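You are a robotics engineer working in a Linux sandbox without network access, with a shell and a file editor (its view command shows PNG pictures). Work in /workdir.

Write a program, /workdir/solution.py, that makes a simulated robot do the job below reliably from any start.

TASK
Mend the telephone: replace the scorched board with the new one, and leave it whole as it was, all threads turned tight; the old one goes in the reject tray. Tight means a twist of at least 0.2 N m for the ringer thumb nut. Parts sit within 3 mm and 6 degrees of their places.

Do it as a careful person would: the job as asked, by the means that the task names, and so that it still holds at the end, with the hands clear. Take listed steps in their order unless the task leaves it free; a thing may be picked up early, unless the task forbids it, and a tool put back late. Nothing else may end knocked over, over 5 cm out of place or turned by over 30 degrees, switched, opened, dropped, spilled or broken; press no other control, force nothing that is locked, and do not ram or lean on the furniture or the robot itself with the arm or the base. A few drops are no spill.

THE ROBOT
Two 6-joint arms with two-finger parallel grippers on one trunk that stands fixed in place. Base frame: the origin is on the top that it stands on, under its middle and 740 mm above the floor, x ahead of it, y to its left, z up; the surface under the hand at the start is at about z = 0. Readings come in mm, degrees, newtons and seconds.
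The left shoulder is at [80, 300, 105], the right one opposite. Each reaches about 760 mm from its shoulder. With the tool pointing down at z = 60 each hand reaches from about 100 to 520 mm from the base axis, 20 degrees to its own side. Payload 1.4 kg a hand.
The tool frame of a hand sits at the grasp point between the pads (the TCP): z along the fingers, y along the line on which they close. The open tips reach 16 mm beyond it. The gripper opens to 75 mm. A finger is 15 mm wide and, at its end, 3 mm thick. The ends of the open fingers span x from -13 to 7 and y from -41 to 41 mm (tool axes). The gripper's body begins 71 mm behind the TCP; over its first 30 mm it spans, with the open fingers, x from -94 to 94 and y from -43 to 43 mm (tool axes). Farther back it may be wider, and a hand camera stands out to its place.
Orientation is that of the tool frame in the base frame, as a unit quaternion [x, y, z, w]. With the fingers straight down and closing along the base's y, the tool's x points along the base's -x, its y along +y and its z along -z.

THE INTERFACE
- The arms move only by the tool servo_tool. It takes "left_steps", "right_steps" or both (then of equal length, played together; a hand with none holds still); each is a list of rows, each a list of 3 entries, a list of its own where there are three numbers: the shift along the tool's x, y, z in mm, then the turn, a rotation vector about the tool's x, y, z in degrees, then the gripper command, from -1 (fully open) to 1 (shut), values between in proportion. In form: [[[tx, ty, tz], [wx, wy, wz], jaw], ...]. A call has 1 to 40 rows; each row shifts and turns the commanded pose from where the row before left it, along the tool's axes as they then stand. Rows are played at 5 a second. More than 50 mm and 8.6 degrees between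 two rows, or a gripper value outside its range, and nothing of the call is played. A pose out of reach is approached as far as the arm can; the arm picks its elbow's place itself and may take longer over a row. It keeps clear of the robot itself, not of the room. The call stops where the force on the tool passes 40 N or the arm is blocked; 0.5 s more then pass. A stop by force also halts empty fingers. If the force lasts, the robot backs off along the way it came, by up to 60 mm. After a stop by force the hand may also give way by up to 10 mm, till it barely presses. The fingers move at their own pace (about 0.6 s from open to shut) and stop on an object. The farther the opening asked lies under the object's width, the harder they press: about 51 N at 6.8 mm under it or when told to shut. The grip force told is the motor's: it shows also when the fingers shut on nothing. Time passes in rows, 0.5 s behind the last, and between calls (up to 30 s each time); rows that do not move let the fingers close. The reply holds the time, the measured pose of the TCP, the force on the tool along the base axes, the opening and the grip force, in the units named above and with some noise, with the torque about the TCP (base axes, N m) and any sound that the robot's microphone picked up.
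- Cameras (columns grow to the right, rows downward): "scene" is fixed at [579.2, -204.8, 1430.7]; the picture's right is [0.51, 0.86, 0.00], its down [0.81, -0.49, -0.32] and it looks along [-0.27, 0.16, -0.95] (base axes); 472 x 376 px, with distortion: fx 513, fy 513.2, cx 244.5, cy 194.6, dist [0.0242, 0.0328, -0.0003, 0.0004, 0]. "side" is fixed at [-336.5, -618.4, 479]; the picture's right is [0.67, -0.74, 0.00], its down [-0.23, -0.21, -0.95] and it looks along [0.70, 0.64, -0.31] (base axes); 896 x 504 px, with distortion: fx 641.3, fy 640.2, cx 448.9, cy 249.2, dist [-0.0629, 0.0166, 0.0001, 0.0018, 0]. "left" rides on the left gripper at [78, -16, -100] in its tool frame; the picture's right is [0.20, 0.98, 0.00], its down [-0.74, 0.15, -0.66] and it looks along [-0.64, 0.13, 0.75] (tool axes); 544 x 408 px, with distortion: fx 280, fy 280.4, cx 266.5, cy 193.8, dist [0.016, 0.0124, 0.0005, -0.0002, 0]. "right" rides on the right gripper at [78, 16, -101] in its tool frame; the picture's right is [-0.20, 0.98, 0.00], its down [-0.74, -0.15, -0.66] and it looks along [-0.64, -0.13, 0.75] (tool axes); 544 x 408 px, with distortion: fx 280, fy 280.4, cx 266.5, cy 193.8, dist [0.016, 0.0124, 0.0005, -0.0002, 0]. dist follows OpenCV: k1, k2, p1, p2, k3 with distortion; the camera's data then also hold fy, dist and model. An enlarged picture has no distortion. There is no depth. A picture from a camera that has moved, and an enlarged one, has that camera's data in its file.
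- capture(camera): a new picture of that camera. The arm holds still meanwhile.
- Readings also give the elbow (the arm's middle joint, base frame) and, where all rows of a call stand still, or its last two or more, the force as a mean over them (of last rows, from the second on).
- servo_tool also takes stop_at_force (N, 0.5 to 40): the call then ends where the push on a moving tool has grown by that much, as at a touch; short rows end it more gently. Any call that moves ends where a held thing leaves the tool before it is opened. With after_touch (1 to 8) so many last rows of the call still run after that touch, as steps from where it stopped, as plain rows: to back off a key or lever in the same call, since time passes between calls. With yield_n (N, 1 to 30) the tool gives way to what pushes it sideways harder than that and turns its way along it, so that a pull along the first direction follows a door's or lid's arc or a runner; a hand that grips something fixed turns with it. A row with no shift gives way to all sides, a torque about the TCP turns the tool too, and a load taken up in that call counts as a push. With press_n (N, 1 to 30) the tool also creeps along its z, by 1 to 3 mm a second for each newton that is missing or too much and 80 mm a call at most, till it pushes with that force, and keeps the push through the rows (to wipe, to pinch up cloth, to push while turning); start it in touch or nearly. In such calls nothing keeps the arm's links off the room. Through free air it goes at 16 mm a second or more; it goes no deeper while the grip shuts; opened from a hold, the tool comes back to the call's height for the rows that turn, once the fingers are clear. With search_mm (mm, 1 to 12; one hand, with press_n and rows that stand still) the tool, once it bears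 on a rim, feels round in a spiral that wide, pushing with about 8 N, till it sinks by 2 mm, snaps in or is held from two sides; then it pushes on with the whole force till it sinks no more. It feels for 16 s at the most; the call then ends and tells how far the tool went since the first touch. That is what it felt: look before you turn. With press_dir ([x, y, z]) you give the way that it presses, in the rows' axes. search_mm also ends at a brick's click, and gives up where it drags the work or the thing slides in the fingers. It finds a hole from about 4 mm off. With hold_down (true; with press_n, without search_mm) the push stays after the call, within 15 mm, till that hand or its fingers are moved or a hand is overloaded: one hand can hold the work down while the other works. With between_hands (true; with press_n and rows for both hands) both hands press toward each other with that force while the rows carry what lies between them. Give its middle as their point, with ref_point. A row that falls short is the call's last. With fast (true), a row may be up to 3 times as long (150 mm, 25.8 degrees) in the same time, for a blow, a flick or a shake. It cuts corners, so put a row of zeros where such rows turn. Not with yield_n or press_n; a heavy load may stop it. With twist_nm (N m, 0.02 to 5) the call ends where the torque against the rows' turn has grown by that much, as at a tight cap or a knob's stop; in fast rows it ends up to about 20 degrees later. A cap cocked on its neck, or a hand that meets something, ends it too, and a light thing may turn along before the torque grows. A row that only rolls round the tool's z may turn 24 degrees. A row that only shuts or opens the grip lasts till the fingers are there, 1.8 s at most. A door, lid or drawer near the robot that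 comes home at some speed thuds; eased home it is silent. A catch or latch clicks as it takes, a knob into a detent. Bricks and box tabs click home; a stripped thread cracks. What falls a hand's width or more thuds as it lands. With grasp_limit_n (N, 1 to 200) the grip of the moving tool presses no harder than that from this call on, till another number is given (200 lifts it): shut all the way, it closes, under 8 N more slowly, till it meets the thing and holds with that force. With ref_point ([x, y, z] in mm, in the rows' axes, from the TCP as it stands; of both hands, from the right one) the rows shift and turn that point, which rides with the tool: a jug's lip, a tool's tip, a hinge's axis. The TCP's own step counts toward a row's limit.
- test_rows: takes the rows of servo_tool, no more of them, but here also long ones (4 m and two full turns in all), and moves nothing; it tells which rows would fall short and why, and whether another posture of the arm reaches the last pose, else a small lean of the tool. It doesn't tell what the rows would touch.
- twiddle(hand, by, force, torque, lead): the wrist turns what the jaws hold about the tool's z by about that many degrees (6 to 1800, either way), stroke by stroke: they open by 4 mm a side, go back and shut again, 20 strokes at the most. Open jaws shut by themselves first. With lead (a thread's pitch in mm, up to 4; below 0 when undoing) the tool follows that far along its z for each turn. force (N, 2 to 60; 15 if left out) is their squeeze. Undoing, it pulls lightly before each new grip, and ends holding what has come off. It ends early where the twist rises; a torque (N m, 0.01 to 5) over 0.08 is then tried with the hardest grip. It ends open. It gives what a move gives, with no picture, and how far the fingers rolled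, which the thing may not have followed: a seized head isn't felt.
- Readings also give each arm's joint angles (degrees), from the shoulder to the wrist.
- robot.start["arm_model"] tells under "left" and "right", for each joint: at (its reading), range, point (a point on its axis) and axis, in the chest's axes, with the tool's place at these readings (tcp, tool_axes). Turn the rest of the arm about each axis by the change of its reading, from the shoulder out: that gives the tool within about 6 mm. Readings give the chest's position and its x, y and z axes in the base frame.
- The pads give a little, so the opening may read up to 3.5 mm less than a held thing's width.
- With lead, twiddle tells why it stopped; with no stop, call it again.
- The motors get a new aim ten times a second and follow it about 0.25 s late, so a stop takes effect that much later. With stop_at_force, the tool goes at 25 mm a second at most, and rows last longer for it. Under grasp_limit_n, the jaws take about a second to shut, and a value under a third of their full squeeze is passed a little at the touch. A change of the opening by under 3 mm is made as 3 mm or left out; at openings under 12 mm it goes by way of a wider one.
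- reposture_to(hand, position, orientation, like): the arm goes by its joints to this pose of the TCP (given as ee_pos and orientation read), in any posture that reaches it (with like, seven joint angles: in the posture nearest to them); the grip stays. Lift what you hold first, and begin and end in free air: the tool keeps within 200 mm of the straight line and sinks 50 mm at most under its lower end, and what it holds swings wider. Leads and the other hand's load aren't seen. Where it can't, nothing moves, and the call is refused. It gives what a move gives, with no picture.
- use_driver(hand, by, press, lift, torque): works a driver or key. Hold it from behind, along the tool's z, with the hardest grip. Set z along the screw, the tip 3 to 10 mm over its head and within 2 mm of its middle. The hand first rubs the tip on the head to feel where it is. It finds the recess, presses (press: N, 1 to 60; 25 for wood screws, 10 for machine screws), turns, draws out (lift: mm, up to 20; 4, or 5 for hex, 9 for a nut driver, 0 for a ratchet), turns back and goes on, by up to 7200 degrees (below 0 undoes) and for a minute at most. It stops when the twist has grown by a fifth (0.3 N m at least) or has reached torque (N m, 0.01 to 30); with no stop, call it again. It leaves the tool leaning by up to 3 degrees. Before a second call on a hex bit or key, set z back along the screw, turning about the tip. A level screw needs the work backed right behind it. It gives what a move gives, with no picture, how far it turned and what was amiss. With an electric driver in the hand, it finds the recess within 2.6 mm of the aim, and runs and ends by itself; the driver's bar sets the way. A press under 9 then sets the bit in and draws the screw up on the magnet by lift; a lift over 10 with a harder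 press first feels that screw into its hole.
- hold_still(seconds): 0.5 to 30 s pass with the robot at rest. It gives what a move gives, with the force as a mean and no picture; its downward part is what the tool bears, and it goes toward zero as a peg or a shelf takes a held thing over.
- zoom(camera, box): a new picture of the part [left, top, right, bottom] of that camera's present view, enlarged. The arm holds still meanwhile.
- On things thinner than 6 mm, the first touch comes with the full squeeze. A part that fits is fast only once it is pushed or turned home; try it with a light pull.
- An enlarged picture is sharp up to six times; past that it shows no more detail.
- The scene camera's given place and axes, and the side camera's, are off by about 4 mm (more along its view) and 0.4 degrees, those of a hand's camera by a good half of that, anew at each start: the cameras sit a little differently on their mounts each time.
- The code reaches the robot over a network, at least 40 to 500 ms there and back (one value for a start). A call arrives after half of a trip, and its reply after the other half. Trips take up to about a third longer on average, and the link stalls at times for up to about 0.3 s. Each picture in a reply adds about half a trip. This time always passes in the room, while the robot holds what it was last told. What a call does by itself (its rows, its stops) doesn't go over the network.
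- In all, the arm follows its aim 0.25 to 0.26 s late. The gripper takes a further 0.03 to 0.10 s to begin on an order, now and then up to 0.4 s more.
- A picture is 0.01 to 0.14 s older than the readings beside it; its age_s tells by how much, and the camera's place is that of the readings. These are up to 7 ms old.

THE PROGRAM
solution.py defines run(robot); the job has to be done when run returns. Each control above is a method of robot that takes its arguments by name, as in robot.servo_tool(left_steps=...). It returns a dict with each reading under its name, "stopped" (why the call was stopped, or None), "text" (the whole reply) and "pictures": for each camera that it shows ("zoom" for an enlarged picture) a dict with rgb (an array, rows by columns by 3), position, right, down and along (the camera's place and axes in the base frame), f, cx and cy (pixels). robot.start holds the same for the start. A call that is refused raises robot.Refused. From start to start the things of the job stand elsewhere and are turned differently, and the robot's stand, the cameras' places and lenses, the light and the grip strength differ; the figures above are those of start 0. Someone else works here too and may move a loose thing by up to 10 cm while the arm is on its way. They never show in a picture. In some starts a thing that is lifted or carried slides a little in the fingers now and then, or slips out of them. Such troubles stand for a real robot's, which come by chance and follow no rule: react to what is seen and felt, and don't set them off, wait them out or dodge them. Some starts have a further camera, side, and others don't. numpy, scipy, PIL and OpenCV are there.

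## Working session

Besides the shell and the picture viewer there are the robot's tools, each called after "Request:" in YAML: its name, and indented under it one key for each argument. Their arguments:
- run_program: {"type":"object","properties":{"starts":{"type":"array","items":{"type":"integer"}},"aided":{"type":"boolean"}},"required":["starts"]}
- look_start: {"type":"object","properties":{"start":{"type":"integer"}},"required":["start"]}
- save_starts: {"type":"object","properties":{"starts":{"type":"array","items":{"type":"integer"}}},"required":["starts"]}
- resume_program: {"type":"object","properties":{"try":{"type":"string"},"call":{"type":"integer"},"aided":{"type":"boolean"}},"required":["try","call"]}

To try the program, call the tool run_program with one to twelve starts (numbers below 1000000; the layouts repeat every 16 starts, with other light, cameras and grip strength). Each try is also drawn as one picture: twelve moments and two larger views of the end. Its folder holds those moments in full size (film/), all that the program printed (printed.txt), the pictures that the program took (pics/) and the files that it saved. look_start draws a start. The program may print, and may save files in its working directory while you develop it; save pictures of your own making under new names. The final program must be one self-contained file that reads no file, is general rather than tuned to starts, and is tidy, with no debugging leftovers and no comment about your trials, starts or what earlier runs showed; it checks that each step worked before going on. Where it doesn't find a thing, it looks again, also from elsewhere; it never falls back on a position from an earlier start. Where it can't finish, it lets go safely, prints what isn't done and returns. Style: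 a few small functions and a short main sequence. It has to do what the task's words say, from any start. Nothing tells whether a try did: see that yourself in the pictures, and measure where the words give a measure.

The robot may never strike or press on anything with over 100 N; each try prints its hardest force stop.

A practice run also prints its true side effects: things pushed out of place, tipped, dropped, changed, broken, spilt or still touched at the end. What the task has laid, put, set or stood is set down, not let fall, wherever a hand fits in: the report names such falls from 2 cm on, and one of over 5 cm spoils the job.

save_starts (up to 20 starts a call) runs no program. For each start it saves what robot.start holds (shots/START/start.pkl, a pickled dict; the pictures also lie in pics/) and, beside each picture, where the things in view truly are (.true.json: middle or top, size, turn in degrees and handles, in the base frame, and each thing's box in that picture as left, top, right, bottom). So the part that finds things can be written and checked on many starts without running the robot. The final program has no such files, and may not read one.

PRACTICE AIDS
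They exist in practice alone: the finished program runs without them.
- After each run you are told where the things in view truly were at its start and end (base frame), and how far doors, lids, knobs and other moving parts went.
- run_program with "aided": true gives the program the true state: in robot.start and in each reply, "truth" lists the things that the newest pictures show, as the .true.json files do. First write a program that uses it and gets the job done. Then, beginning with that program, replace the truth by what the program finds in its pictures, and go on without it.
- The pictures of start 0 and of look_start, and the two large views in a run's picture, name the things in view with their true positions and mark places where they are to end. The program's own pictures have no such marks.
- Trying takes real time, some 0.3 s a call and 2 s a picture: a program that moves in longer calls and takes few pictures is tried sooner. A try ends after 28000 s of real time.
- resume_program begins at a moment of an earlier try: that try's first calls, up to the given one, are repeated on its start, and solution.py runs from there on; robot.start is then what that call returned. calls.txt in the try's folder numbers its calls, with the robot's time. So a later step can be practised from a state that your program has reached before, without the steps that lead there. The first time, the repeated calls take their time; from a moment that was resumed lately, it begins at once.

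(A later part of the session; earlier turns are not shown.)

```bash
cd /workdir; cat dev/p3_arm.py dev/p4_bench.py
```

```text
# ---------------------------------------------------------------- the arms
# Joints: azimuth, shoulder, elbow, wrist pitch, wrist swing, roll.

JOINT_LIMITS = np.array([[-140, -70, 22, -88, -75, -118], [140, 100, 170, 88, 75, 118]])
FRICTION = np.array([0.1, 0.25, 0.1, 0.13, 0.14, 0.1])
STIFFNESS = np.array([80, 80, 80, 10, 10, 10])
MOST_DROOP = np.array([12, 12, 20, 4, 4, 4])
# How far the readings may be off: at the joints, at the tool, at the foot; last, the place of the thing looked at.
DOUBT = np.r_[np.full(6, 2.0), 2, 2, 2, 0.7, 0.7, 0.7, 10, 10, 4, 1, 1, 1.5, np.zeros(6)]
WIDEST, ARM_BALLS, FINGER_BALLS = 75, 12, 12


def links(q):
    """Poses of upper arm, forearm, wrist and tool, seen from the arm's foot; q may be a stack."""
    q = np.moveaxis(q, -1, 0)
    upper = spin(2, q[0]) @ frame((20, 0, 105)) @ spin(1, q[1])
    fore = upper @ frame((0, 0, 264)) @ spin(1, q[2] - 90)
    wrist = fore @ frame((245, 0, 60)) @ spin(1, q[3] + 90)
    return upper, fore, wrist, wrist @ frame((0, 0, 74)) @ spin(0, -q[4]) @ spin(2, q[5]) @ frame((44, 0, 166.25))


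def joints(M):
    """The inverse of links for a tool pose or a stack of them; NaN where it is out of reach."""
    x, z = M[..., :3, 0], M[..., :3, 2]
    wrist = M[..., :3, 3] - 166.25 * z - 44 * x
    azimuth = np.arctan2(wrist[..., 1], wrist[..., 0])
    out, across = (np.stack([np.cos(a), np.sin(a), 0 * a], -1) for a in (azimuth, azimuth + np.pi / 2))
    pitch = np.arctan2((z * out).sum(-1), z[..., 2]) % (2 * np.pi)
    unrolled = np.cross(across, np.sin(pitch)[..., None] * out + np.multiply.outer(np.cos(pitch), (0, 0, 1)))
    roll = np.arctan2((np.cross(unrolled, x) * z).sum(-1), (unrolled * x).sum(-1))
    r, h = (wrist * out).sum(-1) - 74 * np.sin(pitch) - 20, wrist[..., 2] - 74 * np.cos(pitch) - 105
    span, upper, fore = np.hypot(r, h), 264, np.hypot(245, 60)
    with np.errstate(invalid="ignore"):
        shoulder = np.arctan2(r, h) - np.arccos((upper ** 2 + span ** 2 - fore ** 2) / (2 * upper * span))
        elbow = np.pi - np.arccos((upper ** 2 + fore ** 2 - span ** 2) / (2 * upper * fore)) + np.arctan2(60, 245)
    return np.degrees(np.stack([azimuth, shoulder, elbow, pitch - shoulder - elbow, np.arcsin((z * across).sum(-1)), roll], -1))


def leeway(q):
    """Degrees left to the nearest joint limit; below zero where there is no such posture."""
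    return np.nan_to_num(np.minimum(q - JOINT_LIMITS[0], JOINT_LIMITS[1] - q).min(-1), nan=-99)


def give(q):
    """How far the joints' aims must lie beyond their posture to press the tool down with one newton."""
    lever = (links(q + np.degrees(1e-4) * np.eye(6))[-1][:, 2, 3] - links(q)[-1][2, 3]) * 10
    return -np.degrees(lever / STIFFNESS)


def finely(path, step):
    """A path through postures, filled in so that no joint moves by more than step at once."""
    legs = [np.linspace(a, b, int(abs(b - a).max() / step) + 2)[1:] for a, b in zip(path, path[1:])]
    return np.vstack([path[0]] + legs)


def paced(path, pace):
    """Postures along a path, one for each row, starting and ending gently; pace is the longest shift in a row."""
    path = finely(path, 2)
    M = links(path)[-1]
    turn = np.degrees(np.arccos(np.clip(((M[1:, :3, :3] * M[:-1, :3, :3]).sum((1, 2)) - 1) / 2, -1, 1)))
    rows = np.r_[0, np.cumsum(np.hypot(norm(np.diff(M[:, :3, 3], axis=0), axis=1) / pace, turn / min(pace / 2, 7.5)))]
    t = np.arange(1, np.ceil(rows[-1]) + 5)
    done = np.cumsum(np.minimum(np.minimum(t / 2, t[::-1] / 5), 1))
    return np.transpose([np.interp(done / done[-1] * rows[-1], rows, joint) for joint in path.T])


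class Arm:
    """One arm with its hand and camera. Postures are as the motors read them; poses are as the camera finds them."""

    def __init__(self, robot, side):
        self.robot, self.side, self.sign = robot, side, 1 if side == "left" else -1
        self.foot = frame((60, 300 * self.sign, 0))
        self.errors, self.doubt, self.mark, self.trained = 0 * DOUBT, np.diag(DOUBT ** 2), None, False
        self.lead, self.skew, self.droop, self.push = np.zeros(6), np.zeros(6), np.zeros(6), 0
        self.jaws, self.held, self.grip, self.in_hand = WIDEST, None, None, None
        self.last_view, self.likeness, self.heard = None, 0, ""
        self.aim = self.note(robot.start)
        self.goal = self.home = self.q
        self.mount = frame((77, -16.3 * self.sign, -100.5))
        self.mount[:3, :3] = self.aim[:3, :3].T @ View(robot.start["pictures"][side]).pose[:3, :3]

    def note(self, reply):
        read = frame(reply[self.side + "_ee_pos"])
        read[:3, :3] = Rotation.from_quat(reply[self.side + "_orientation"]).as_matrix()
        q = joints(inv(self.foot) @ read)
        self.q = np.where(np.isnan(q), np.delete(reply[self.side + "_joint angles"], 2), q)
        self.opening = reply[self.side + "_opening"]
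        return read

    def pose(self, q=None, errors=None):
        q, e = self.q if q is None else q, self.errors if errors is None else errors
        return self.foot @ motion(e[12:18]) @ links(q + e[:6])[-1] @ motion(e[6:12])

    def posture(self, M):
        return joints(inv(self.foot @ motion(self.errors[12:18])) @ M @ inv(motion(self.errors[6:12]))) - self.errors[:6]

    def hand_balls(self, opening):
        """Balls (x, y, z, radius) that cover the hand, in the tool frame, the fingers last."""
        balls = [np.linspace((-44, 0, -160, 42), (-44, 0, -125, 42), 2), np.linspace((10, 0, -125, 14), (78, -16 * self.sign, -105, 24), 4)]
        balls += [np.linspace((-70, s * 20, -92, 28), (-15, s * 20, -92, 28), 3) for s in (-1, 1)]
        balls += [[(-72, s * (opening / 2 + 10), -66, 24)] for s in (-1, 1)]
        return np.vstack(balls + [np.linspace((-1, s * (opening / 2 + 2), 11, 6), (-27, s * (opening / 2 + 8), -58, 28), 6) for s in (-1, 1)])

    def balls(self, q):
        """Balls that cover the moving links, the hand last, for a posture or a stack of them."""
        parts = [np.linspace((0, 0, 130, 48), (0, 0, 264, 56), 3), np.linspace((0, 0, 55, 60), (245, 0, 60, 44), 6),
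                 np.array([(0, 0, 0, 46), (0, 0, 74, 46), (-62, 0, 70, 44)]), self.hand_balls(self.jaws)]
        poses = [self.foot @ motion(self.errors[12:18]) @ M for M in links(q + self.errors[:6])]
        return np.concatenate([np.concatenate([put(M, B[:, :3]), B[:, 3:] + np.zeros(M.shape[:-2] + (1, 1))], -1) for M, B in zip(poses, parts)], -2)

    def play(self, postures, free, **limits):
        """Send one row for each posture, aiming past it by the joints' friction and droop. Gives why the arm stopped, if it did."""
        if leeway(np.array(postures)).min() < -8:
            raise Trouble("the place is out of reach")
        for first in range(0, len(postures), 40):
            rows = []
            for q in postures[first:first + 40]:
                self.lead = np.where(abs(q - self.goal) > 0.01, np.sign(q - self.goal) * FRICTION, self.lead)
                row = change(self.aim, nudged(self.foot @ links(q + self.lead + self.push * give(q))[-1], self.skew + self.droop))
                row = (row / max(1, norm(row[:3]) / 49, norm(row[3:]) / 8.4)).round(1)
                rows.append([row[:3].tolist(), row[3:].tolist(), float(1 - 2 * self.jaws / WIDEST)])
                self.aim, self.goal = self.aim @ motion(row), q
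            reply = self.robot.servo_tool(**{self.side + "_steps": rows}, **limits)
            read = self.note(reply)
            self.heard += reply["text"].partition("heard:")[2]
            if reply["stopped"] or "out of reach" in reply["text"] and has_moved(read, self.aim, 25, 8):
                self.aim, self.goal, self.push = read, self.q, 0
                self.lead, self.skew, self.droop = np.zeros((3, 6))
                return reply["stopped"] or "out of reach"
        if free:
            droop = np.clip(self.droop + nudge_between(read, self.foot @ links(self.goal)[-1]), -MOST_DROOP, MOST_DROOP)
            lasting = 0 if self.held or norm(droop[:3]) > 9 else 0.3
            self.skew, self.droop, self.goal = self.skew + lasting * droop, (1 - lasting) * droop, self.q

    def follow(self, path, pace=35, free=True):
        """Move through postures. In a free move the hand touches nothing, so what it falls short by is droop."""
        path = np.vstack([self.goal, path])
        if leeway(path[1:]).min() < 0:
            raise Trouble("the way is out of reach")
        stopped = self.play(paced(path, pace), free)
        if stopped:
            raise Trouble(f"the {self.side} arm was stopped: {stopped}")

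    def glide(self, M, pace=15, free=True):
        """Move the tool along a straight line."""
        start = self.pose(self.goal)
        way = change(start, M)
        self.follow(self.posture(np.array([start @ motion(way * t) for t in np.linspace(0, 1, 9)[1:]])), pace, free)

    def settle(self, M, mm):
        """Glide to a pose and take out what the joints fall short by."""
        if has_moved(self.pose(self.goal), M, 3, 2):
            self.glide(M)
        wanted = self.posture(M)
        for _ in range(6):
            if is_at(self.pose(), M, mm):
                return
            self.play([np.where(abs(wanted - self.q) > 0.05, wanted, self.goal)], True)

    def relax(self):
        """Stop pushing and bearing, without moving."""
        self.goal, self.lead, self.droop = self.q, np.zeros(6), np.zeros(6)
        self.press(0)

    def press(self, force):
        self.push = force
        self.play([self.goal] * 3, False)

    def open_to(self, width):
        self.jaws = width
        self.play([self.goal], False)

    def view(self):
        """A new picture of the hand's camera, with the hand itself masked out."""
        M = self.pose()
        view = View(self.robot.capture(camera=self.side)["pictures"][self.side], M @ self.mount)
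        view.cover(put(M, box(70, 160, -90, -56, -55)), 2)
        self.last_view = view
        return view

    def load(self):
        """The pose of the thing in the hand."""
        return self.pose() @ self.in_hand

    def cargo(self):
        return self.held and (self.held, self.in_hand)

    def fingers(self):
        return Shape(finger_solids(self.opening)), self.pose()

    def find_fingers(self):
        """Correct the camera's place on the hand by where it sees the fingertips."""
        view, M, solids = self.view(), self.pose(), finger_solids(self.opening)
        found, _, quality = fit(view, Shape(solids[:2]), M, spread(2.5, 0.25, self.mount), [(Shape(solids[2:]), M)], reaches=(18, 12, 8, 4, 3))
        if quality > 0.25:
            self.mount = inv(found) @ view.pose

    def watch(self, name, M, doubt):
        """Take a thing at rest as the mark by which to learn; doubt is how far it may be shifted and turned from this pose."""
        self.mark, self.errors[18:] = (name, M), 0
        self.doubt[18:], self.doubt[:, 18:] = 0, 0
        self.doubt[18:, 18:] = np.diag(np.square(doubt))

    def expect(self):
        """Where the mark should appear, the covariance of that, and how it depends on the errors."""
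        def thing(e):
            return self.mark[1] @ motion(e[18:])

        def seen(e):
            return inv(self.pose(errors=e)) @ thing(e)

        self.doubt += np.diag((DOUBT / 100) ** 2)
        here = seen(self.errors)
        J = np.transpose([change(here, seen(self.errors + step)) for step in np.eye(len(DOUBT)) * 0.01]) / 0.01
        return thing(self.errors), J @ self.doubt @ J.T + spread(0.4, 0.15, inv(here)) + spread(0.2, 0.15), J

    def learn(self, expected, cov, J, found, found_cov):
        """Correct the errors by a look at a thing. Gives the thing's pose as the corrected arm has it."""
        seen, gain = inv(self.pose()) @ found, self.doubt @ J.T @ inv(cov)
        self.errors = self.errors + gain @ change(expected, found)
        self.doubt = self.doubt - gain @ (cov - found_cov) @ gain.T
        return self.pose() @ seen


# ---------------------------------------------------------------- what is where

CELL = 10
GRID = np.stack(np.meshgrid(np.arange(-300, 900, CELL), np.arange(-1100, 1200, CELL), 0, indexing="ij"), -1)[:, :, 0].astype(float)
ALL_ROUND = np.arange(0, 360, 12)
HOME, FOLDED = np.array([0, -32, 105, 80, 0, 0]), np.array([0, -10, 100, 80, 0, 0])
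WHOLE_PHONE = {"base": np.eye(4), **{name: frame(seat) for name, seat in SEATS.items() if name != "new board"}}
LOW_THINGS = 45


class Bench:
    """The robot and what it knows: the poses of the things not in a hand, and where the table is bare.

    A thing is seated if it sits in the telephone, a stray if it has to be searched for, and askew if it may not lie flat.
    """

    def __init__(self, robot):
        self.robot, self.arms = robot, [Arm(robot, side) for side in ("left", "right")]
        self.poses, self.seated, self.strays, self.askew = {}, set(WHOLE_PHONE), set(), set()
        self.headroom, self.front, self.walls, self.places = None, None, None, {}
        self.chance = np.random.default_rng(0)

    def root(self, name):
        return "base" if name in self.seated else name

    def footing(self, name):
        """The level frame on the table under the pile that a thing lies in; for a thing that is askew, its own frame."""
        return self.poses[name] if name in self.askew else level(self.poses[self.root(name)], 0)

    def pile(self, name):
        """The things that lie in one pile with this one, as poses on its footing."""
        return {n: inv(self.footing(name)) @ M for n, M in self.poses.items() if self.root(n) == self.root(name)}

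    def shift(self, name, footing):
        footing = footing if name in self.askew else level(footing, 0)
        self.poses.update({n: footing @ offset for n, offset in self.pile(name).items()})

    def holder(self, name):
        return next((arm for arm in self.arms if arm.held == name), None)

    def seat(self, name):
        return self.poses["base"] @ frame(SEATS[name])

    def over_table(self, points):
        return (points[..., 0] > self.front) & (points[..., :2] < self.walls).all(-1)

    def shapes(self, but=()):
        return [(SHAPES[name], M) for name, M in self.poses.items() if name not in but]

    def overview(self):
        """A new picture of the scene camera, with the robot and what it holds masked out."""
        view = View(self.robot.capture(camera="scene")["pictures"]["scene"])
        view.cover(lathe([(55, 0), (55, 60)]), 5)
        for arm in self.arms:
            view.cover(put(arm.foot, lathe([(50, 0), (55, 200)])), 5)
            view.cover(put(arm.foot, box(80, 200, 0, 3)), 5)
            for *centre, radius in arm.balls(arm.q):
                view.cover(centre + lathe([(1, 0)], sides=4), radius + 14)
            if arm.held:
                view.cover(put(arm.load(), SHAPES[arm.held].points), 15)
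        return view

    def obstacles(self, arm, but):
        """Boxes (pose, low corner, high corner) that this arm has to keep clear of, the other arm being at home."""
        other = self.arms[arm is self.arms[0]]
        along = other.foot @ spin(2, other.home[0])
        balls = other.balls(other.home)
        P, r = put(inv(along), balls[:, :3]), balls[:, 3:]
        return [(M, SHAPES[name].low, SHAPES[name].high) for name, M in self.poses.items() if name not in (*but, "leaflet")] + [
            (self.poses["leaflet"] @ SHEET, (-222, -15, 0), (222, 120, 310)), (np.eye(4), (-250, -55, 0), (55, 55, 800)),
            (np.eye(4), (-250, -150, 0), (15, 150, 160)),
            (frame((self.walls[0], 0, 0)), (0, -2000, 0), (500, 2000, 2000)), (frame((0, self.walls[1], 0)), (-2000, 0, 0), (2000, 500, 2000)),
            (along, (P - r).min(0), (P + r).max(0)), (other.foot, (-55, -55, 0), (55, 55, 300))]

    def room(self, arm, q, load=None, but=(), floor=LOW_THINGS):
        """The least gap between the arm, with its load (name, pose in hand), and all else, for each of a stack of postures."""
        balls = arm.balls(q)
        if load:
            shape = SHAPES[load[0]]
            points = put(arm.pose(q) @ load[1], shape.hull)
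            balls = np.concatenate([balls, np.pad(points, ((0, 0), (0, 0), (0, 1)))], 1)
        own = gap(balls[:, ARM_BALLS:], arm.foot, (-56, -56, 0), (56, 56, 220))
        return np.min([gap(balls, *thing) for thing in self.obstacles(arm, but)] + [own, (balls[..., 2] - balls[..., 3]).min(1) - floor], axis=0)


def gap(balls, M, low, high):
    P = put(inv(M), balls[..., :3])
    beyond = np.maximum(low - P, P - high)
    return (norm(np.maximum(beyond, 0), axis=-1) + np.minimum(beyond.max(-1), 0) - balls[..., 3]).min(-1)


def cells(name, M, margin):
    """The cells of the grid under and round a thing."""
    P = put(inv(M), GRID)[..., :2]
    return ((P > SHAPES[name].low[:2] - margin) & (P < SHAPES[name].high[:2] + margin)).all(2)


def bare_cells(view):
    """The cells of the grid that a scene picture shows to be bare table."""
    uv = view.pixels(GRID)
    shown, tones = view.shows(uv), sample(cv2.GaussianBlur(tone(view.rgb), (0, 0), 0.6), uv)
    near = tones[shown & (abs(GRID[..., :2] - (200, 0)) < (200, 500)).all(2)]
    usual = np.median(near[near[:, 2] < np.median(near[:, 2])], axis=0)
    bare = shown & (norm((tones - usual) * (0.25, 1, 1), axis=2) < 0.12)
    return cv2.morphologyEx(bare.astype(np.uint8), cv2.MORPH_OPEN, np.ones((3, 3))) > 0


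def search(view, shape, centres, radius, others):
    """Look for a thing round each of these poses, from coarse to fine. Gives the best score and pose."""
    step = min(20, 0.3 * (shape.high - shape.low)[:2].min())
    found = sorted((scan(view, shape, M, radius, ALL_ROUND, step, others, 300) for M in centres), key=lambda match: -match[0])
    found = [scan(view, shape, M, 2 * step, ALL_ROUND, step / 2, others, 500) for _, M in found[:3]]
    return scan(view, shape, max(found, key=lambda match: match[0])[1], step, np.arange(-9, 10, 3), step / 5, others, 800)


def look_round_arms(bench):
    """One scene picture, pieced together from several with the arms in different postures."""
    view = bench.overview()
    for arm in bench.arms:
        arm.home = HOME + (arm.q[0], 0, 0, 0, 0, 0)
        arm.follow([arm.q - (0, 12, 0, 0, 0, 0), arm.home])
    for swing in (35, 0):
        for arm in bench.arms:
            folded = FOLDED + (arm.home[0], 0, 0, 0, 0, 0)
            arm.follow([folded, folded - (swing * arm.sign, 0, 0, 0, 0, 0) if swing else arm.home])
        later = bench.overview()
        view.rgb, view.clear = np.where(later.clear[..., None], later.rgb, view.rgb), view.clear | later.clear
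    return view


def open_table(bench, whole, unexplained, bare):
    """The bare cells, with the hidden ones among them that aren't near anything unknown."""
    def near(mask, distance):
        return cv2.distanceTransform((~mask).astype(np.uint8), cv2.DIST_L2, 5) * CELL < distance

    uv, by_leaflet = whole.pixels(GRID), put(inv(bench.poses["leaflet"]), GRID)
    on_table = ((GRID >= GRID[bare].min(0)) & (GRID <= GRID[bare].max(0))).all(2) & (sample(whole.lit, uv, cv2.INTER_NEAREST) > 0)
    strange = cv2.morphologyEx((unexplained.shows(uv) & ~bare).astype(np.uint8), cv2.MORPH_OPEN, np.ones((3, 3))) > 0
    taken = [norm(GRID, axis=2) < 60, (abs(by_leaflet[..., 0]) < 215) & (by_leaflet[..., 1] > -96)]
    taken += [(abs(GRID - arm.foot[:3, 3])[..., :2] < (45, 105)).all(2) for arm in bench.arms]
    return (bare | (on_table & near(bare, 150) & ~near(strange, 60))) & ~np.any(taken, axis=0)


def find_leaflet(bench, whole, view):
    """The leaflet stands behind the telephone, often half hidden: take the place where both its colour and its edges fit best."""
    shape, others, middle = SHAPES["leaflet"], bench.shapes(), (bench.walls[0] - 160, bench.poses["base"][1, 3], 0)
    guesses = [scan(view, shape, frame((0, y, 0)) @ frame(middle, -90), 150, [turn], 12, others, 300)
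               for y, turn in product((-200, 0, 200), range(-20, 21, 5))]
    matches = [fit(whole, shape, M, spread((40, 40, 0.1), (0.01, 0.01, 5)), others, reaches=(16, 10, 6, 3))
               for _, M in sorted(guesses, key=lambda guess: -guess[0])[:14]]
    return level(max(matches, key=lambda match: match[2] * scan(view, shape, match[0], 0, [0], 2, others)[0])[0], 0)


def survey(bench):
    """Find the things, the bare table and the walls at its far edges."""
    reach = np.vstack([arm.balls(arm.q) for arm in bench.arms])
    whole = look_round_arms(bench)
    bare, view = bare_cells(whole), copy(whole)
    low, high = GRID[bare].min(0), GRID[bare].max(0)
    bench.front, bench.walls = low[0], np.maximum(high[:2], (reach[:, :2] + reach[:, 3:]).max(0))
    view.clear = view.clear & view.region(rect(*(high - low)[:2], 0, *(high + low)[:2] / 2), 0)
    tiles = [frame((x, y, 0)) for x in (130, 400) for y in np.arange(-540, 1000, 270)]
    for pile in ({"tray": np.eye(4)}, {"pad": np.eye(4), "new board": frame((0, 0, 8))}, WHOLE_PHONE):
        shape = joined(pile)
        M = search(view, shape, tiles, 200, bench.shapes())[1]
        M = level(fit(whole, shape, M, spread((15, 15, 0.1), (0.01, 0.01, 6)), bench.shapes(), reaches=(10, 6, 3))[0], 0)
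        bench.poses.update({name: M @ offset for name, offset in pile.items()})
        view.cover(put(M, shape.points), 15)
    board = fit(whole, SHAPES["new board"], bench.poses["new board"], spread((5, 5, 0.1), (0.01, 0.01, 4)), reaches=(4, 3))[0]
    bench.poses.update({"new board": level(board, 8), "leaflet": find_leaflet(bench, whole, view)})
    view.cover(put(bench.poses["leaflet"], SHAPES["leaflet"].points), 15)
    bench.headroom = np.where(open_table(bench, whole, view, bare), 999, 0)
```

```bash
cd /workdir; cat dev/p1_vision.py
```

```text
"""Mend the telephone: take it apart, swap the scorched board for the new one, and put it together again.

Things are found by matching solid models to pictures: roughly in the scene camera, exactly in a hand's camera.
Every close look also corrects the model of that arm, whose readings are some millimetres and degrees off.
Poses are 4x4 matrices in the base frame; lengths are in mm and angles in degrees.
"""
from collections import namedtuple
from copy import copy
from functools import cached_property
from itertools import chain, product

import cv2
import numpy as np
from numpy.linalg import inv, norm
from scipy.spatial import ConvexHull
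from scipy.spatial.transform import Rotation


class Trouble(Exception):
    """A step did not work."""


class Lost(Trouble):
    """A thing is not where it was thought to be."""

    def __init__(self, name):
        super().__init__(f"the {name} is not to be seen")
        self.name = name


# ---------------------------------------------------------------- poses

def spin(axis, angle):
    """The turn, or a stack of turns, about a coordinate axis."""
    c, s = np.cos(np.radians(angle)), np.sin(np.radians(angle))
    i, j = (axis + 1) % 3, (axis + 2) % 3
    M = np.zeros(np.shape(angle) + (4, 4))
    M[..., axis, axis] = M[..., 3, 3] = 1
    M[..., i, i], M[..., j, j], M[..., j, i], M[..., i, j] = c, c, s, -s
    return M


def frame(point=(0, 0, 0), yaw=0.0):
    M = spin(2, yaw + np.zeros(np.shape(point)[:-1]))
    M[..., :3, 3] = point
    return M


def tool(point, heading, tilt):
    """A hand pointing down, its camera on the side away from the heading, its tips leaning toward the heading."""
    return frame(point, heading) @ spin(1, 180 - tilt)


def raised(M, height):
    return frame(np.multiply.outer(height, (0, 0, 1.0))) @ M


def motion(x):
    """The pose for a shift and a rotation vector, or a stack of them."""
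    x = np.array(x, float)
    M = frame(x[..., :3])
    M[..., :3, :3] = Rotation.from_rotvec(x[..., 3:], degrees=True).as_matrix()
    return M


def change(A, B):
    """The shift and rotation vector from pose A to pose B, along A's axes."""
    M = inv(A) @ B
    return np.r_[M[:3, 3], Rotation.from_matrix(M[:3, :3]).as_rotvec(degrees=True)]


def nudged(M, x):
    """A pose shifted, and turned about its own origin, along the base axes."""
    return frame(M[:3, 3]) @ motion(x) @ frame(-M[:3, 3]) @ M


def nudge_between(A, B):
    return change(frame(A[:3, 3]), B @ inv(A) @ frame(A[:3, 3]))


def has_moved(before, after, mm, degrees):
    way = change(before, after)
    return norm(way[:3]) > mm or norm(way[3:]) > degrees


def is_at(M, wanted, mm):
    """Whether a pose is within so much of the wanted one over the table, with more play in height."""
    return norm((M - wanted)[:3, 3] * (1, 1, 0.4)) < mm and not has_moved(M, wanted, np.inf, 0.4 + mm / 2)


def put(M, points):
    return np.asarray(points, float) @ np.swapaxes(M[..., :3, :3], -1, -2) + (M[..., None, :3, 3] if np.ndim(points) > 1 else M[..., :3, 3])


def yaw_of(M):
    return np.degrees(np.arctan2(M[1, 0], M[0, 0]))


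def lean_of(M):
    return np.degrees(np.arccos(np.clip(M[2, 2], -1, 1)))


def level(M, height):
    return frame((M[0, 3], M[1, 3], height), yaw_of(M))


def spread(mm, degrees, about=None):
    """Covariance of a pose that may be off by so much along the axes of the pose about, and round its origin."""
    lever = np.eye(6)
    if about is not None:
        lever[:3, :3] = lever[3:, 3:] = about[:3, :3]
        lever[:3, 3:] = np.radians(np.cross(about[:3, 3], about[:3, :3].T).T)
    return lever @ np.diag(np.r_[np.broadcast_to(mm, 3), np.broadcast_to(degrees, 3)] ** 2.0) @ lever.T


# ---------------------------------------------------------------- matching models to pictures

TABLE_COLOUR = (128, 162, 190)
OPPONENT = np.array([[0.2, 0.2, 0.2], [1, -1, 0], [0.5, 0.5, -1]], np.float32).T
NO_EDGES, OUTLINE, CREASES, WINDOW = range(4)


def tone(rgb):
    """Brightness, red against green and yellow against blue; other light only adds a constant to each."""
    return np.log(np.asarray(rgb, np.float32) + 20) @ OPPONENT


class View:
    """A picture without distortion, with the camera's pose and a mask of where it shows the room."""

    def __init__(self, picture, pose=None):
        self.f, self.centre, self.rgb = picture["f"], np.array([picture["cx"], picture["cy"]]), picture["rgb"]
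        self.clear = np.pad(np.ones(np.subtract(self.rgb.shape[:2], 6), np.uint8), 3)
        if "dist" in picture:
            lens = [np.array([[self.f, 0, picture["cx"]], [0, fy, picture["cy"]], [0, 0, 1]]) for fy in (picture["fy"], self.f)]
            maps = cv2.initUndistortRectifyMap(lens[0], np.array(picture["dist"], float), None, lens[1], self.clear.shape[::-1], cv2.CV_32FC1)
            self.rgb = cv2.remap(self.rgb, *maps, cv2.INTER_CUBIC, borderMode=cv2.BORDER_REPLICATE)
            self.clear &= cv2.remap(self.clear, *maps, cv2.INTER_NEAREST)
        self.pose, self.lit = pose, self.clear.copy()
        if pose is None:
            self.pose = frame(picture["position"])
            self.pose[:3, :3] = Rotation.from_matrix(np.c_[picture["right"], picture["down"], picture["along"]]).as_matrix()

    @cached_property
    def soft(self):
        return cv2.GaussianBlur(self.rgb.astype(np.float32), (0, 0), 0.7)

    def pixels(self, points):
        P = put(inv(self.pose), points)
        return (self.f * P[..., :2] / np.maximum(P[..., 2:], 5) + self.centre).astype(np.float32)

    def region(self, points, margin):
        """The mask of the convex body with these corners."""
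        hull, mask = cv2.convexHull(self.pixels(points).round().astype(np.int32)), np.zeros_like(self.clear)
        depth = max(put(inv(self.pose), points.mean(0))[2], 50)
        return cv2.polylines(cv2.fillConvexPoly(mask, hull, 1), [hull], True, 1, max(1, int(2 * margin * self.f / depth)))

    def cover(self, points, margin):
        self.clear &= 1 - self.region(points, margin)

    def shows(self, uv):
        return sample(self.clear, uv, cv2.INTER_NEAREST) > 0


def sample(image, uv, how=cv2.INTER_LINEAR):
    grid = np.asarray(uv, np.float32).reshape(-1, uv.shape[-2], 2)
    return cv2.remap(image, grid, None, how).reshape(uv.shape[:-1] + image.shape[2:])


class Shape:
    """A rigid thing made of convex solids, each given as (corners, colour, which of its edges show)."""

    def __init__(self, solids):
        self.solids, self.tones = solids, tone([colour for _, colour, _ in solids])
        self.points, self.windows = np.vstack([corners for corners, _, _ in solids]), np.array([kind == WINDOW for *_, kind in solids])
        self.low, self.high = self.points.min(0), self.points.max(0)
        self.middle = (self.low + self.high) / 2
        steps = [np.linspace(a, b, int((b - a) / 45) + 2) for a, b in zip(self.low, self.high)]
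        self.hull = np.array(list(product(steps[0], steps[1], steps[2][[0, -1]])))
        planes, edges = [], []
        for k, (corners, _, kind) in enumerate(solids):
            hull = ConvexHull(corners)
            normals, ends = hull.equations[:, :3], corners[hull.simplices]
            planes.append(hull.equations[np.unique(hull.equations.round(3), axis=0, return_index=True)[1]])
            for c, beside in enumerate(hull.neighbors.T):
                cos = (normals * normals[beside]).sum(1)
                rows = np.c_[ends[:, c - 1], ends[:, c - 2], normals, normals[beside], (cos < 0.6) & (kind == CREASES), np.full(len(cos), k)]
                edges.append(rows[(beside > np.arange(len(cos))) & (cos < 0.9999) & (kind != NO_EDGES)])
        self.planes, self.edges = np.vstack(planes).astype(np.float32), np.vstack(edges)
        self.first = np.cumsum([0] + [len(p) for p in planes[:-1]])

    def cast(self, eye, points):
        """At what share of the way from the eye to each point each solid is met; inf where it is missed."""
        rate = (points - eye).astype(np.float32) @ self.planes[:, :3].T
        rate[rate == 0] = 1e-9
        share = -(self.planes @ np.r_[eye, 1]).astype(np.float32) / rate
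        near = np.maximum.reduceat(np.where(rate < 0, share, -np.inf), self.first, 1)
        far = np.minimum.reduceat(np.where(rate > 0, share, np.inf), self.first, 1)
        return np.where((near < far) & (near > 0), near, np.inf)

    def distance(self, points):
        """How far each point is from the nearest solid at least; below zero inside."""
        beyond = points.astype(np.float32) @ self.planes[:, :3].T + self.planes[:, 3]
        return np.maximum.reduceat(beyond, self.first, -1)[..., ~self.windows].min(-1)


def in_sight(view, points, others):
    """Which points no other thing hides; others holds (shape, pose)."""
    free = np.ones(len(points), bool)
    for shape, M in others:
        met = shape.cast(put(inv(M), view.pose[:3, 3]), put(inv(M), points[free]))
        free[free] = (met.min(1) > 0.997) | shape.windows[met.argmin(1)]
    return free


def outline(view, shape, M, others):
    """Points along the edges of a thing that show in the view, and the edges' directions, in the thing's frame."""
    eye = put(inv(M), view.pose[:3, 3])
    E = shape.edges
    front = [((eye - E[:, :3]) * E[:, k:k + 3]).sum(1) > 0 for k in (6, 9)]
    E = E[(front[0] != front[1]) | (front[0] & (E[:, 12] > 0))]
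    along, middle = E[:, 3:6] - E[:, :3], (E[:, :3] + E[:, 3:6]) / 2 - eye
    count = np.minimum(norm(np.cross(along, middle), axis=1) / norm(middle, axis=1) ** 2 * view.f / 4, 400)
    total = np.r_[0, np.cumsum(count)]
    at = np.arange(0.5, max(total[-1], 1))
    k = np.minimum(np.searchsorted(total, at), len(E)) - 1
    P = E[k, :3] + along[k] * ((at - total[k]) / count[k])[:, None]
    keep = view.shows(view.pixels(put(M, P)))
    P, k = P[keep], k[keep]
    met = shape.cast(eye, P)
    met[np.arange(len(P)), E[k, 13].astype(int)] = np.inf
    keep = (met.min(1) > 1 - 0.4 / norm(P - eye, axis=1)) & in_sight(view, put(M, P), others)
    return P[keep], along[k[keep]] / norm(along[k[keep]], axis=1)[:, None]


def contrast(view, shape, M, P, along):
    """Across each edge point: 1 where it goes from very dark to light, -1 where the other way, else 0."""
    eye = put(inv(M), view.pose[:3, 3])
    across = np.cross(along, P - eye)
    met = np.array([shape.cast(eye, P + side * 0.2 * across / norm(across, axis=1)[:, None]) for side in (-1, 1)])
    before, after = np.where(np.isfinite(met.min(2)), shape.tones[met.argmin(2), 0], tone(TABLE_COLOUR)[0])
    return np.sign(after - before) * (abs(after - before) > 0.44)


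def edge_peaks(view, uv, normals, signs, reach):
    """Strength and offset of the picture's edges along a search line through each point."""
    k = np.arange(-reach - 2, reach + 3)
    line = uv[:, None] + k[:, None] * normals[:, None]
    beside = 1.2 * normals[:, None, ::-1] * (1, -1)
    left, middle, right = (sample(view.soft, line + side * beside) for side in (-1, 0, 1))
    mean = (left + middle + right) / 3
    rise = mean[:, 2:] - mean[:, :-2]
    slope = norm(rise, axis=2) * (rise.sum(2) * signs[:, None] >= 0)
    before, here, after = slope[:, :-2], slope[:, 1:-1], slope[:, 2:]
    peak = (here > before) & (here >= after) & view.shows(line[:, 2:-2])
    strength = np.maximum(here - norm(left - right, axis=2)[:, 2:-2] / 1.2, 0) / (mean[:, 2:-2].mean(2) + 40) * peak
    return strength / (strength + 0.15), k[2:-2] + peak * 0.5 * (before - after) / np.minimum(before + after - 2 * here, -1e-6)


def edge_clues(view, shape, M, others, reach):
    """The picture's edges near each edge point of a thing, and how a change of its pose would move that point across them."""
    P, along = outline(view, shape, M, others)
    if not len(P):
        return np.zeros((0, 2 * reach + 1)), np.zeros((0, 2 * reach + 1)), np.zeros((0, 6))
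    uv, seen = view.pixels(put(M, P)), inv(view.pose) @ M
    normals = (view.pixels(put(M, P + 0.3 * along)) - uv)[:, ::-1] * (1, -1)
    normals /= norm(normals, axis=1)[:, None] + 1e-9
    C = put(seen, P)
    pull = (np.c_[normals, -(normals * C[:, :2]).sum(1) / C[:, 2]] * view.f / C[:, 2:]) @ seen[:3, :3]
    return *edge_peaks(view, uv, normals, contrast(view, shape, M, P, along), reach), np.c_[pull, np.radians(np.cross(P, pull))]


def fit_views(views, shape, expected, cov, start, reaches):
    """Move a thing's model onto the edges in views, given as (view, others). Gives the pose, its covariance and how well they agree."""
    M, prior = start, inv(cov)
    for reach in reaches:
        strength, offset, J = map(np.vstack, zip(*(edge_clues(view, shape, M, others, reach) for view, others in views)))
        if len(J) < 20:
            return expected, cov, 0.0
        x, off = np.zeros(6), change(expected, M)
        for sigma in np.geomspace(reach * 0.7, max(reach * 0.25, 0.8), 6):
            votes = strength * np.exp(-0.5 * ((offset - (J @ x)[:, None]) / sigma) ** 2)
            weight, wanted = votes.max(1), offset[np.arange(len(J)), votes.argmax(1)]
            H = (J.T * weight) @ J / 4 + prior
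            x = np.linalg.solve(H, J.T @ (weight * wanted) / 4 - prior @ off)
        M = M @ motion(x)
    return M, inv(H), float(weight.mean())


def fit(view, shape, expected, cov, others=(), start=None, reaches=(12, 6, 3)):
    return fit_views([(view, others)], shape, expected, cov, expected if start is None else start, reaches)


def best_fit(view, shape, expected, cov, others, starts):
    return max((fit(view, shape, expected, cov, others, start, (5, 3, 3)) for start in starts), key=lambda match: match[2])


def speckles(view, shape, M, others, count):
    """Points in sight on a thing and on the table round it, with the tones that they should have."""
    eye, rim = put(inv(M), view.pose[:3, 3]), np.r_[np.full(2, 8 + 0.06 * norm(shape.high - shape.low)), 0]
    P = np.random.default_rng(0).uniform(shape.low - rim, shape.high + rim, (count, 3))
    met = shape.cast(eye, P)
    on = np.isfinite(met.min(1))
    P = put(M, eye + (P - eye) * np.where(on, met.min(1), -eye[2] / np.minimum(P[:, 2] - eye[2], -1))[:, None])
    keep = in_sight(view, P, others)
    return P[keep], np.where(on[:, None], shape.tones[met.argmin(1)], tone(TABLE_COLOUR))[keep]


def blurred(view, M, step):
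    """The picture's tones, their squares and its mask, softened for a search in steps of this size near this pose."""
    tones = cv2.GaussianBlur(tone(view.rgb), (0, 0), max(0.8, 0.4 * step * view.f / norm(M[:3, 3] - view.pose[:3, 3])))
    return np.dstack([tones, (tones ** 2).sum(2), np.ones_like(view.clear)]) * view.clear[..., None]


def agreement(view, layers, shape, M, poses, others, count):
    """How well the colours agree, 1 at best, for each of a stack of poses at which a thing looks much as at M."""
    P, wanted = speckles(view, shape, M, others, count)
    if len(P) < 30:
        return np.zeros(len(poses))
    lens = np.array([[view.f, 0, view.centre[0], 0], [0, view.f, view.centre[1], 0], [0, 0, 1, 0]]) @ inv(view.pose) @ poses @ inv(M)
    u, v, depth = np.float32(lens.swapaxes(0, 1)) @ np.float32([*P.T, np.ones(len(P))])
    depth = np.maximum(depth, 5)
    seen = cv2.remap(layers, u / depth, v / depth, cv2.INTER_NEAREST)
    sums = np.c_[wanted, (wanted ** 2).sum(1), np.ones(len(P), np.float32)].T @ seen
    n, mean_seen, mean_wanted = sums[:, 4, 4] + 1e-3, sums[:, 4, :3], sums[:, :3, 4]
    common = np.trace(sums[:, :3, :3], axis1=1, axis2=2) - (mean_seen * mean_wanted).sum(1) / n
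    each = sums[:, 4, 3] + sums[:, 3, 4] - (mean_seen ** 2 + mean_wanted ** 2).sum(1) / n
    return 2 * common / (each + 0.01) * np.minimum(n / len(P) / 0.4, 1)


def scan(view, shape, M, radius, turns, step, others=(), count=400):
    """The best match by colour among poses shifted over the table and turned. Gives its score and pose."""
    grid = np.arange(-(radius // step), radius // step + 1) * step
    shifts = np.stack(np.meshgrid(grid, grid, 0), -1).reshape(-1, 3)
    shifts, layers, best = frame(shifts[norm(shifts, axis=1) <= radius]), blurred(view, M, step), (0.0, M)
    for turned in M @ spin(2, np.array(turns, float)):
        score = agreement(view, layers, shape, turned, shifts @ turned, others, count)
        if score.max() > best[0]:
            best = (float(score.max()), shifts[score.argmax()] @ turned)
    return best


def climb(rate, M, cov, steps):
    """The best-rated among poses drawn at random round this one, then again and again round the best of them."""
    chance = np.random.default_rng(0)
    for step in steps:
        draws = chance.multivariate_normal(np.zeros(6), 2.5 * cov, 1200)
        best = draws[np.argsort(-rate(M, M @ motion(draws), step))[:30]]
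        M, cov = M @ motion(best[:6].mean(0)), np.cov(best.T)
    return M


def home_in(view, shape, M, cov, others):
    return climb(lambda near, poses, step: agreement(view, blurred(view, near, step), shape, near, poses, others, 400), M, cov, (14, 10, 7, 5, 3))


def backdrop(view, things, over_table):
    """A picture's tones less its colour cast, and the tone and depth that each pixel would have with only these things on the table."""
    eye, uv = view.pose[:3, 3], np.dstack(np.mgrid[:view.rgb.shape[0], :view.rgb.shape[1]][::-1])
    rays = put(view.pose, np.dstack([(uv - view.centre) / view.f, np.ones(uv.shape[:2])]))
    depth = nearest = -eye[2] / np.minimum(rays[..., 2] - eye[2], -0.01)
    seen, tones = cv2.GaussianBlur(tone(view.rgb), (0, 0), 0.8), np.tile(tone(TABLE_COLOUR), depth.shape + (1,))
    for shape, M in things:
        for solid in shape.solids:
            inside, met = view.region(put(M, solid[0]), 0) > 0, np.full(depth.shape, np.inf)
            met[inside] = Shape([solid[:2] + (OUTLINE,)]).cast(put(inv(M), eye), put(inv(M), rays[inside]))[:, 0]
            tones[met < nearest] = tone(solid[1])
            depth, nearest = depth if solid[2] == WINDOW else np.minimum(depth, met), np.minimum(nearest, met)
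    beyond = ~over_table(eye + (rays - eye) * depth[..., None])
    seen -= np.median((seen - tones)[view.clear > beyond], axis=0)
    if beyond.any():
        tones[beyond] = np.median(seen[beyond], axis=0)
    return seen, tones, depth


class Evidence:
    """For each pixel of a view, how much better each colour of a shape would explain it than the known things do.

    A patch of the right colour counts for less if it is much larger than the shape would look near a given point.
    """

    def __init__(self, view, shape, known, over_table, near):
        def unlike(other):
            return np.minimum((((seen - other) * (2, 5, 5)) ** 2).sum(2), 1)

        seen, expected, depth = backdrop(view, known, over_table)
        new = cv2.erode(unlike(expected), np.ones((3, 3)))
        tones, self.layer = np.unique(shape.tones, axis=0, return_inverse=True)
        gains = [np.float32(new - unlike(one)) * view.clear for one in tones]
        across = int(2 * norm(shape.high - shape.low) * view.f / norm(near - view.pose[:3, 3]))
        self.gains = np.vstack([gain - (gain > 0) * cv2.blur(gain.clip(0), (across, across)) for gain in gains])
        self.view, self.shape, self.known, self.depth = view, shape, known, depth.astype(np.float32)

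    def rate(self, M, poses, step):
        """The area in mm² that the shape explains at each of a stack of poses, in all of which it looks much as at M."""
        view, shape, seen = self.view, self.shape, inv(M) @ self.view.pose
        across = np.arange(-0.5, 0.5, step / norm(shape.high - shape.low)) * norm(shape.high - shape.low)
        P = shape.middle + np.array(list(product(across, across))) @ seen[:3, :2].T
        met = shape.cast(seen[:3, 3], P)
        on = np.isfinite(met.min(1))
        P, layer = (seen[:3, 3] + (P[on] - seen[:3, 3]) * met[on].min(1)[:, None]), self.layer.ravel()[met[on].argmin(1)]
        lens = np.array([[view.f, 0, view.centre[0], 0], [0, view.f, view.centre[1], 0], [0, 0, 1, 0]]) @ inv(view.pose) @ poses
        u, v, depth = np.float32(lens.swapaxes(0, 1)) @ np.float32([*P.T, np.ones(len(P))])
        u, v = u / np.maximum(depth, 5), v / np.maximum(depth, 5)
        shown = depth < cv2.remap(self.depth, u, v, cv2.INTER_NEAREST) + 4
        return (cv2.remap(self.gains, u, v + np.float32(layer * len(self.depth)), cv2.INTER_NEAREST) * shown).sum(1) * step ** 2


def support(view, shape, match, others):
    """How strongly a picture speaks for a match, by the edges, their number and the colours; over 1 it can be trusted."""
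    M, _, edges = match
    colour = scan(view, shape, M, 0, [0], 2, others)[0]
    return (edges > 0.22) * (edges - 0.1) * len(outline(view, shape, M, others)[0]) ** 0.5 * (0.3 + colour) / 1.3
```

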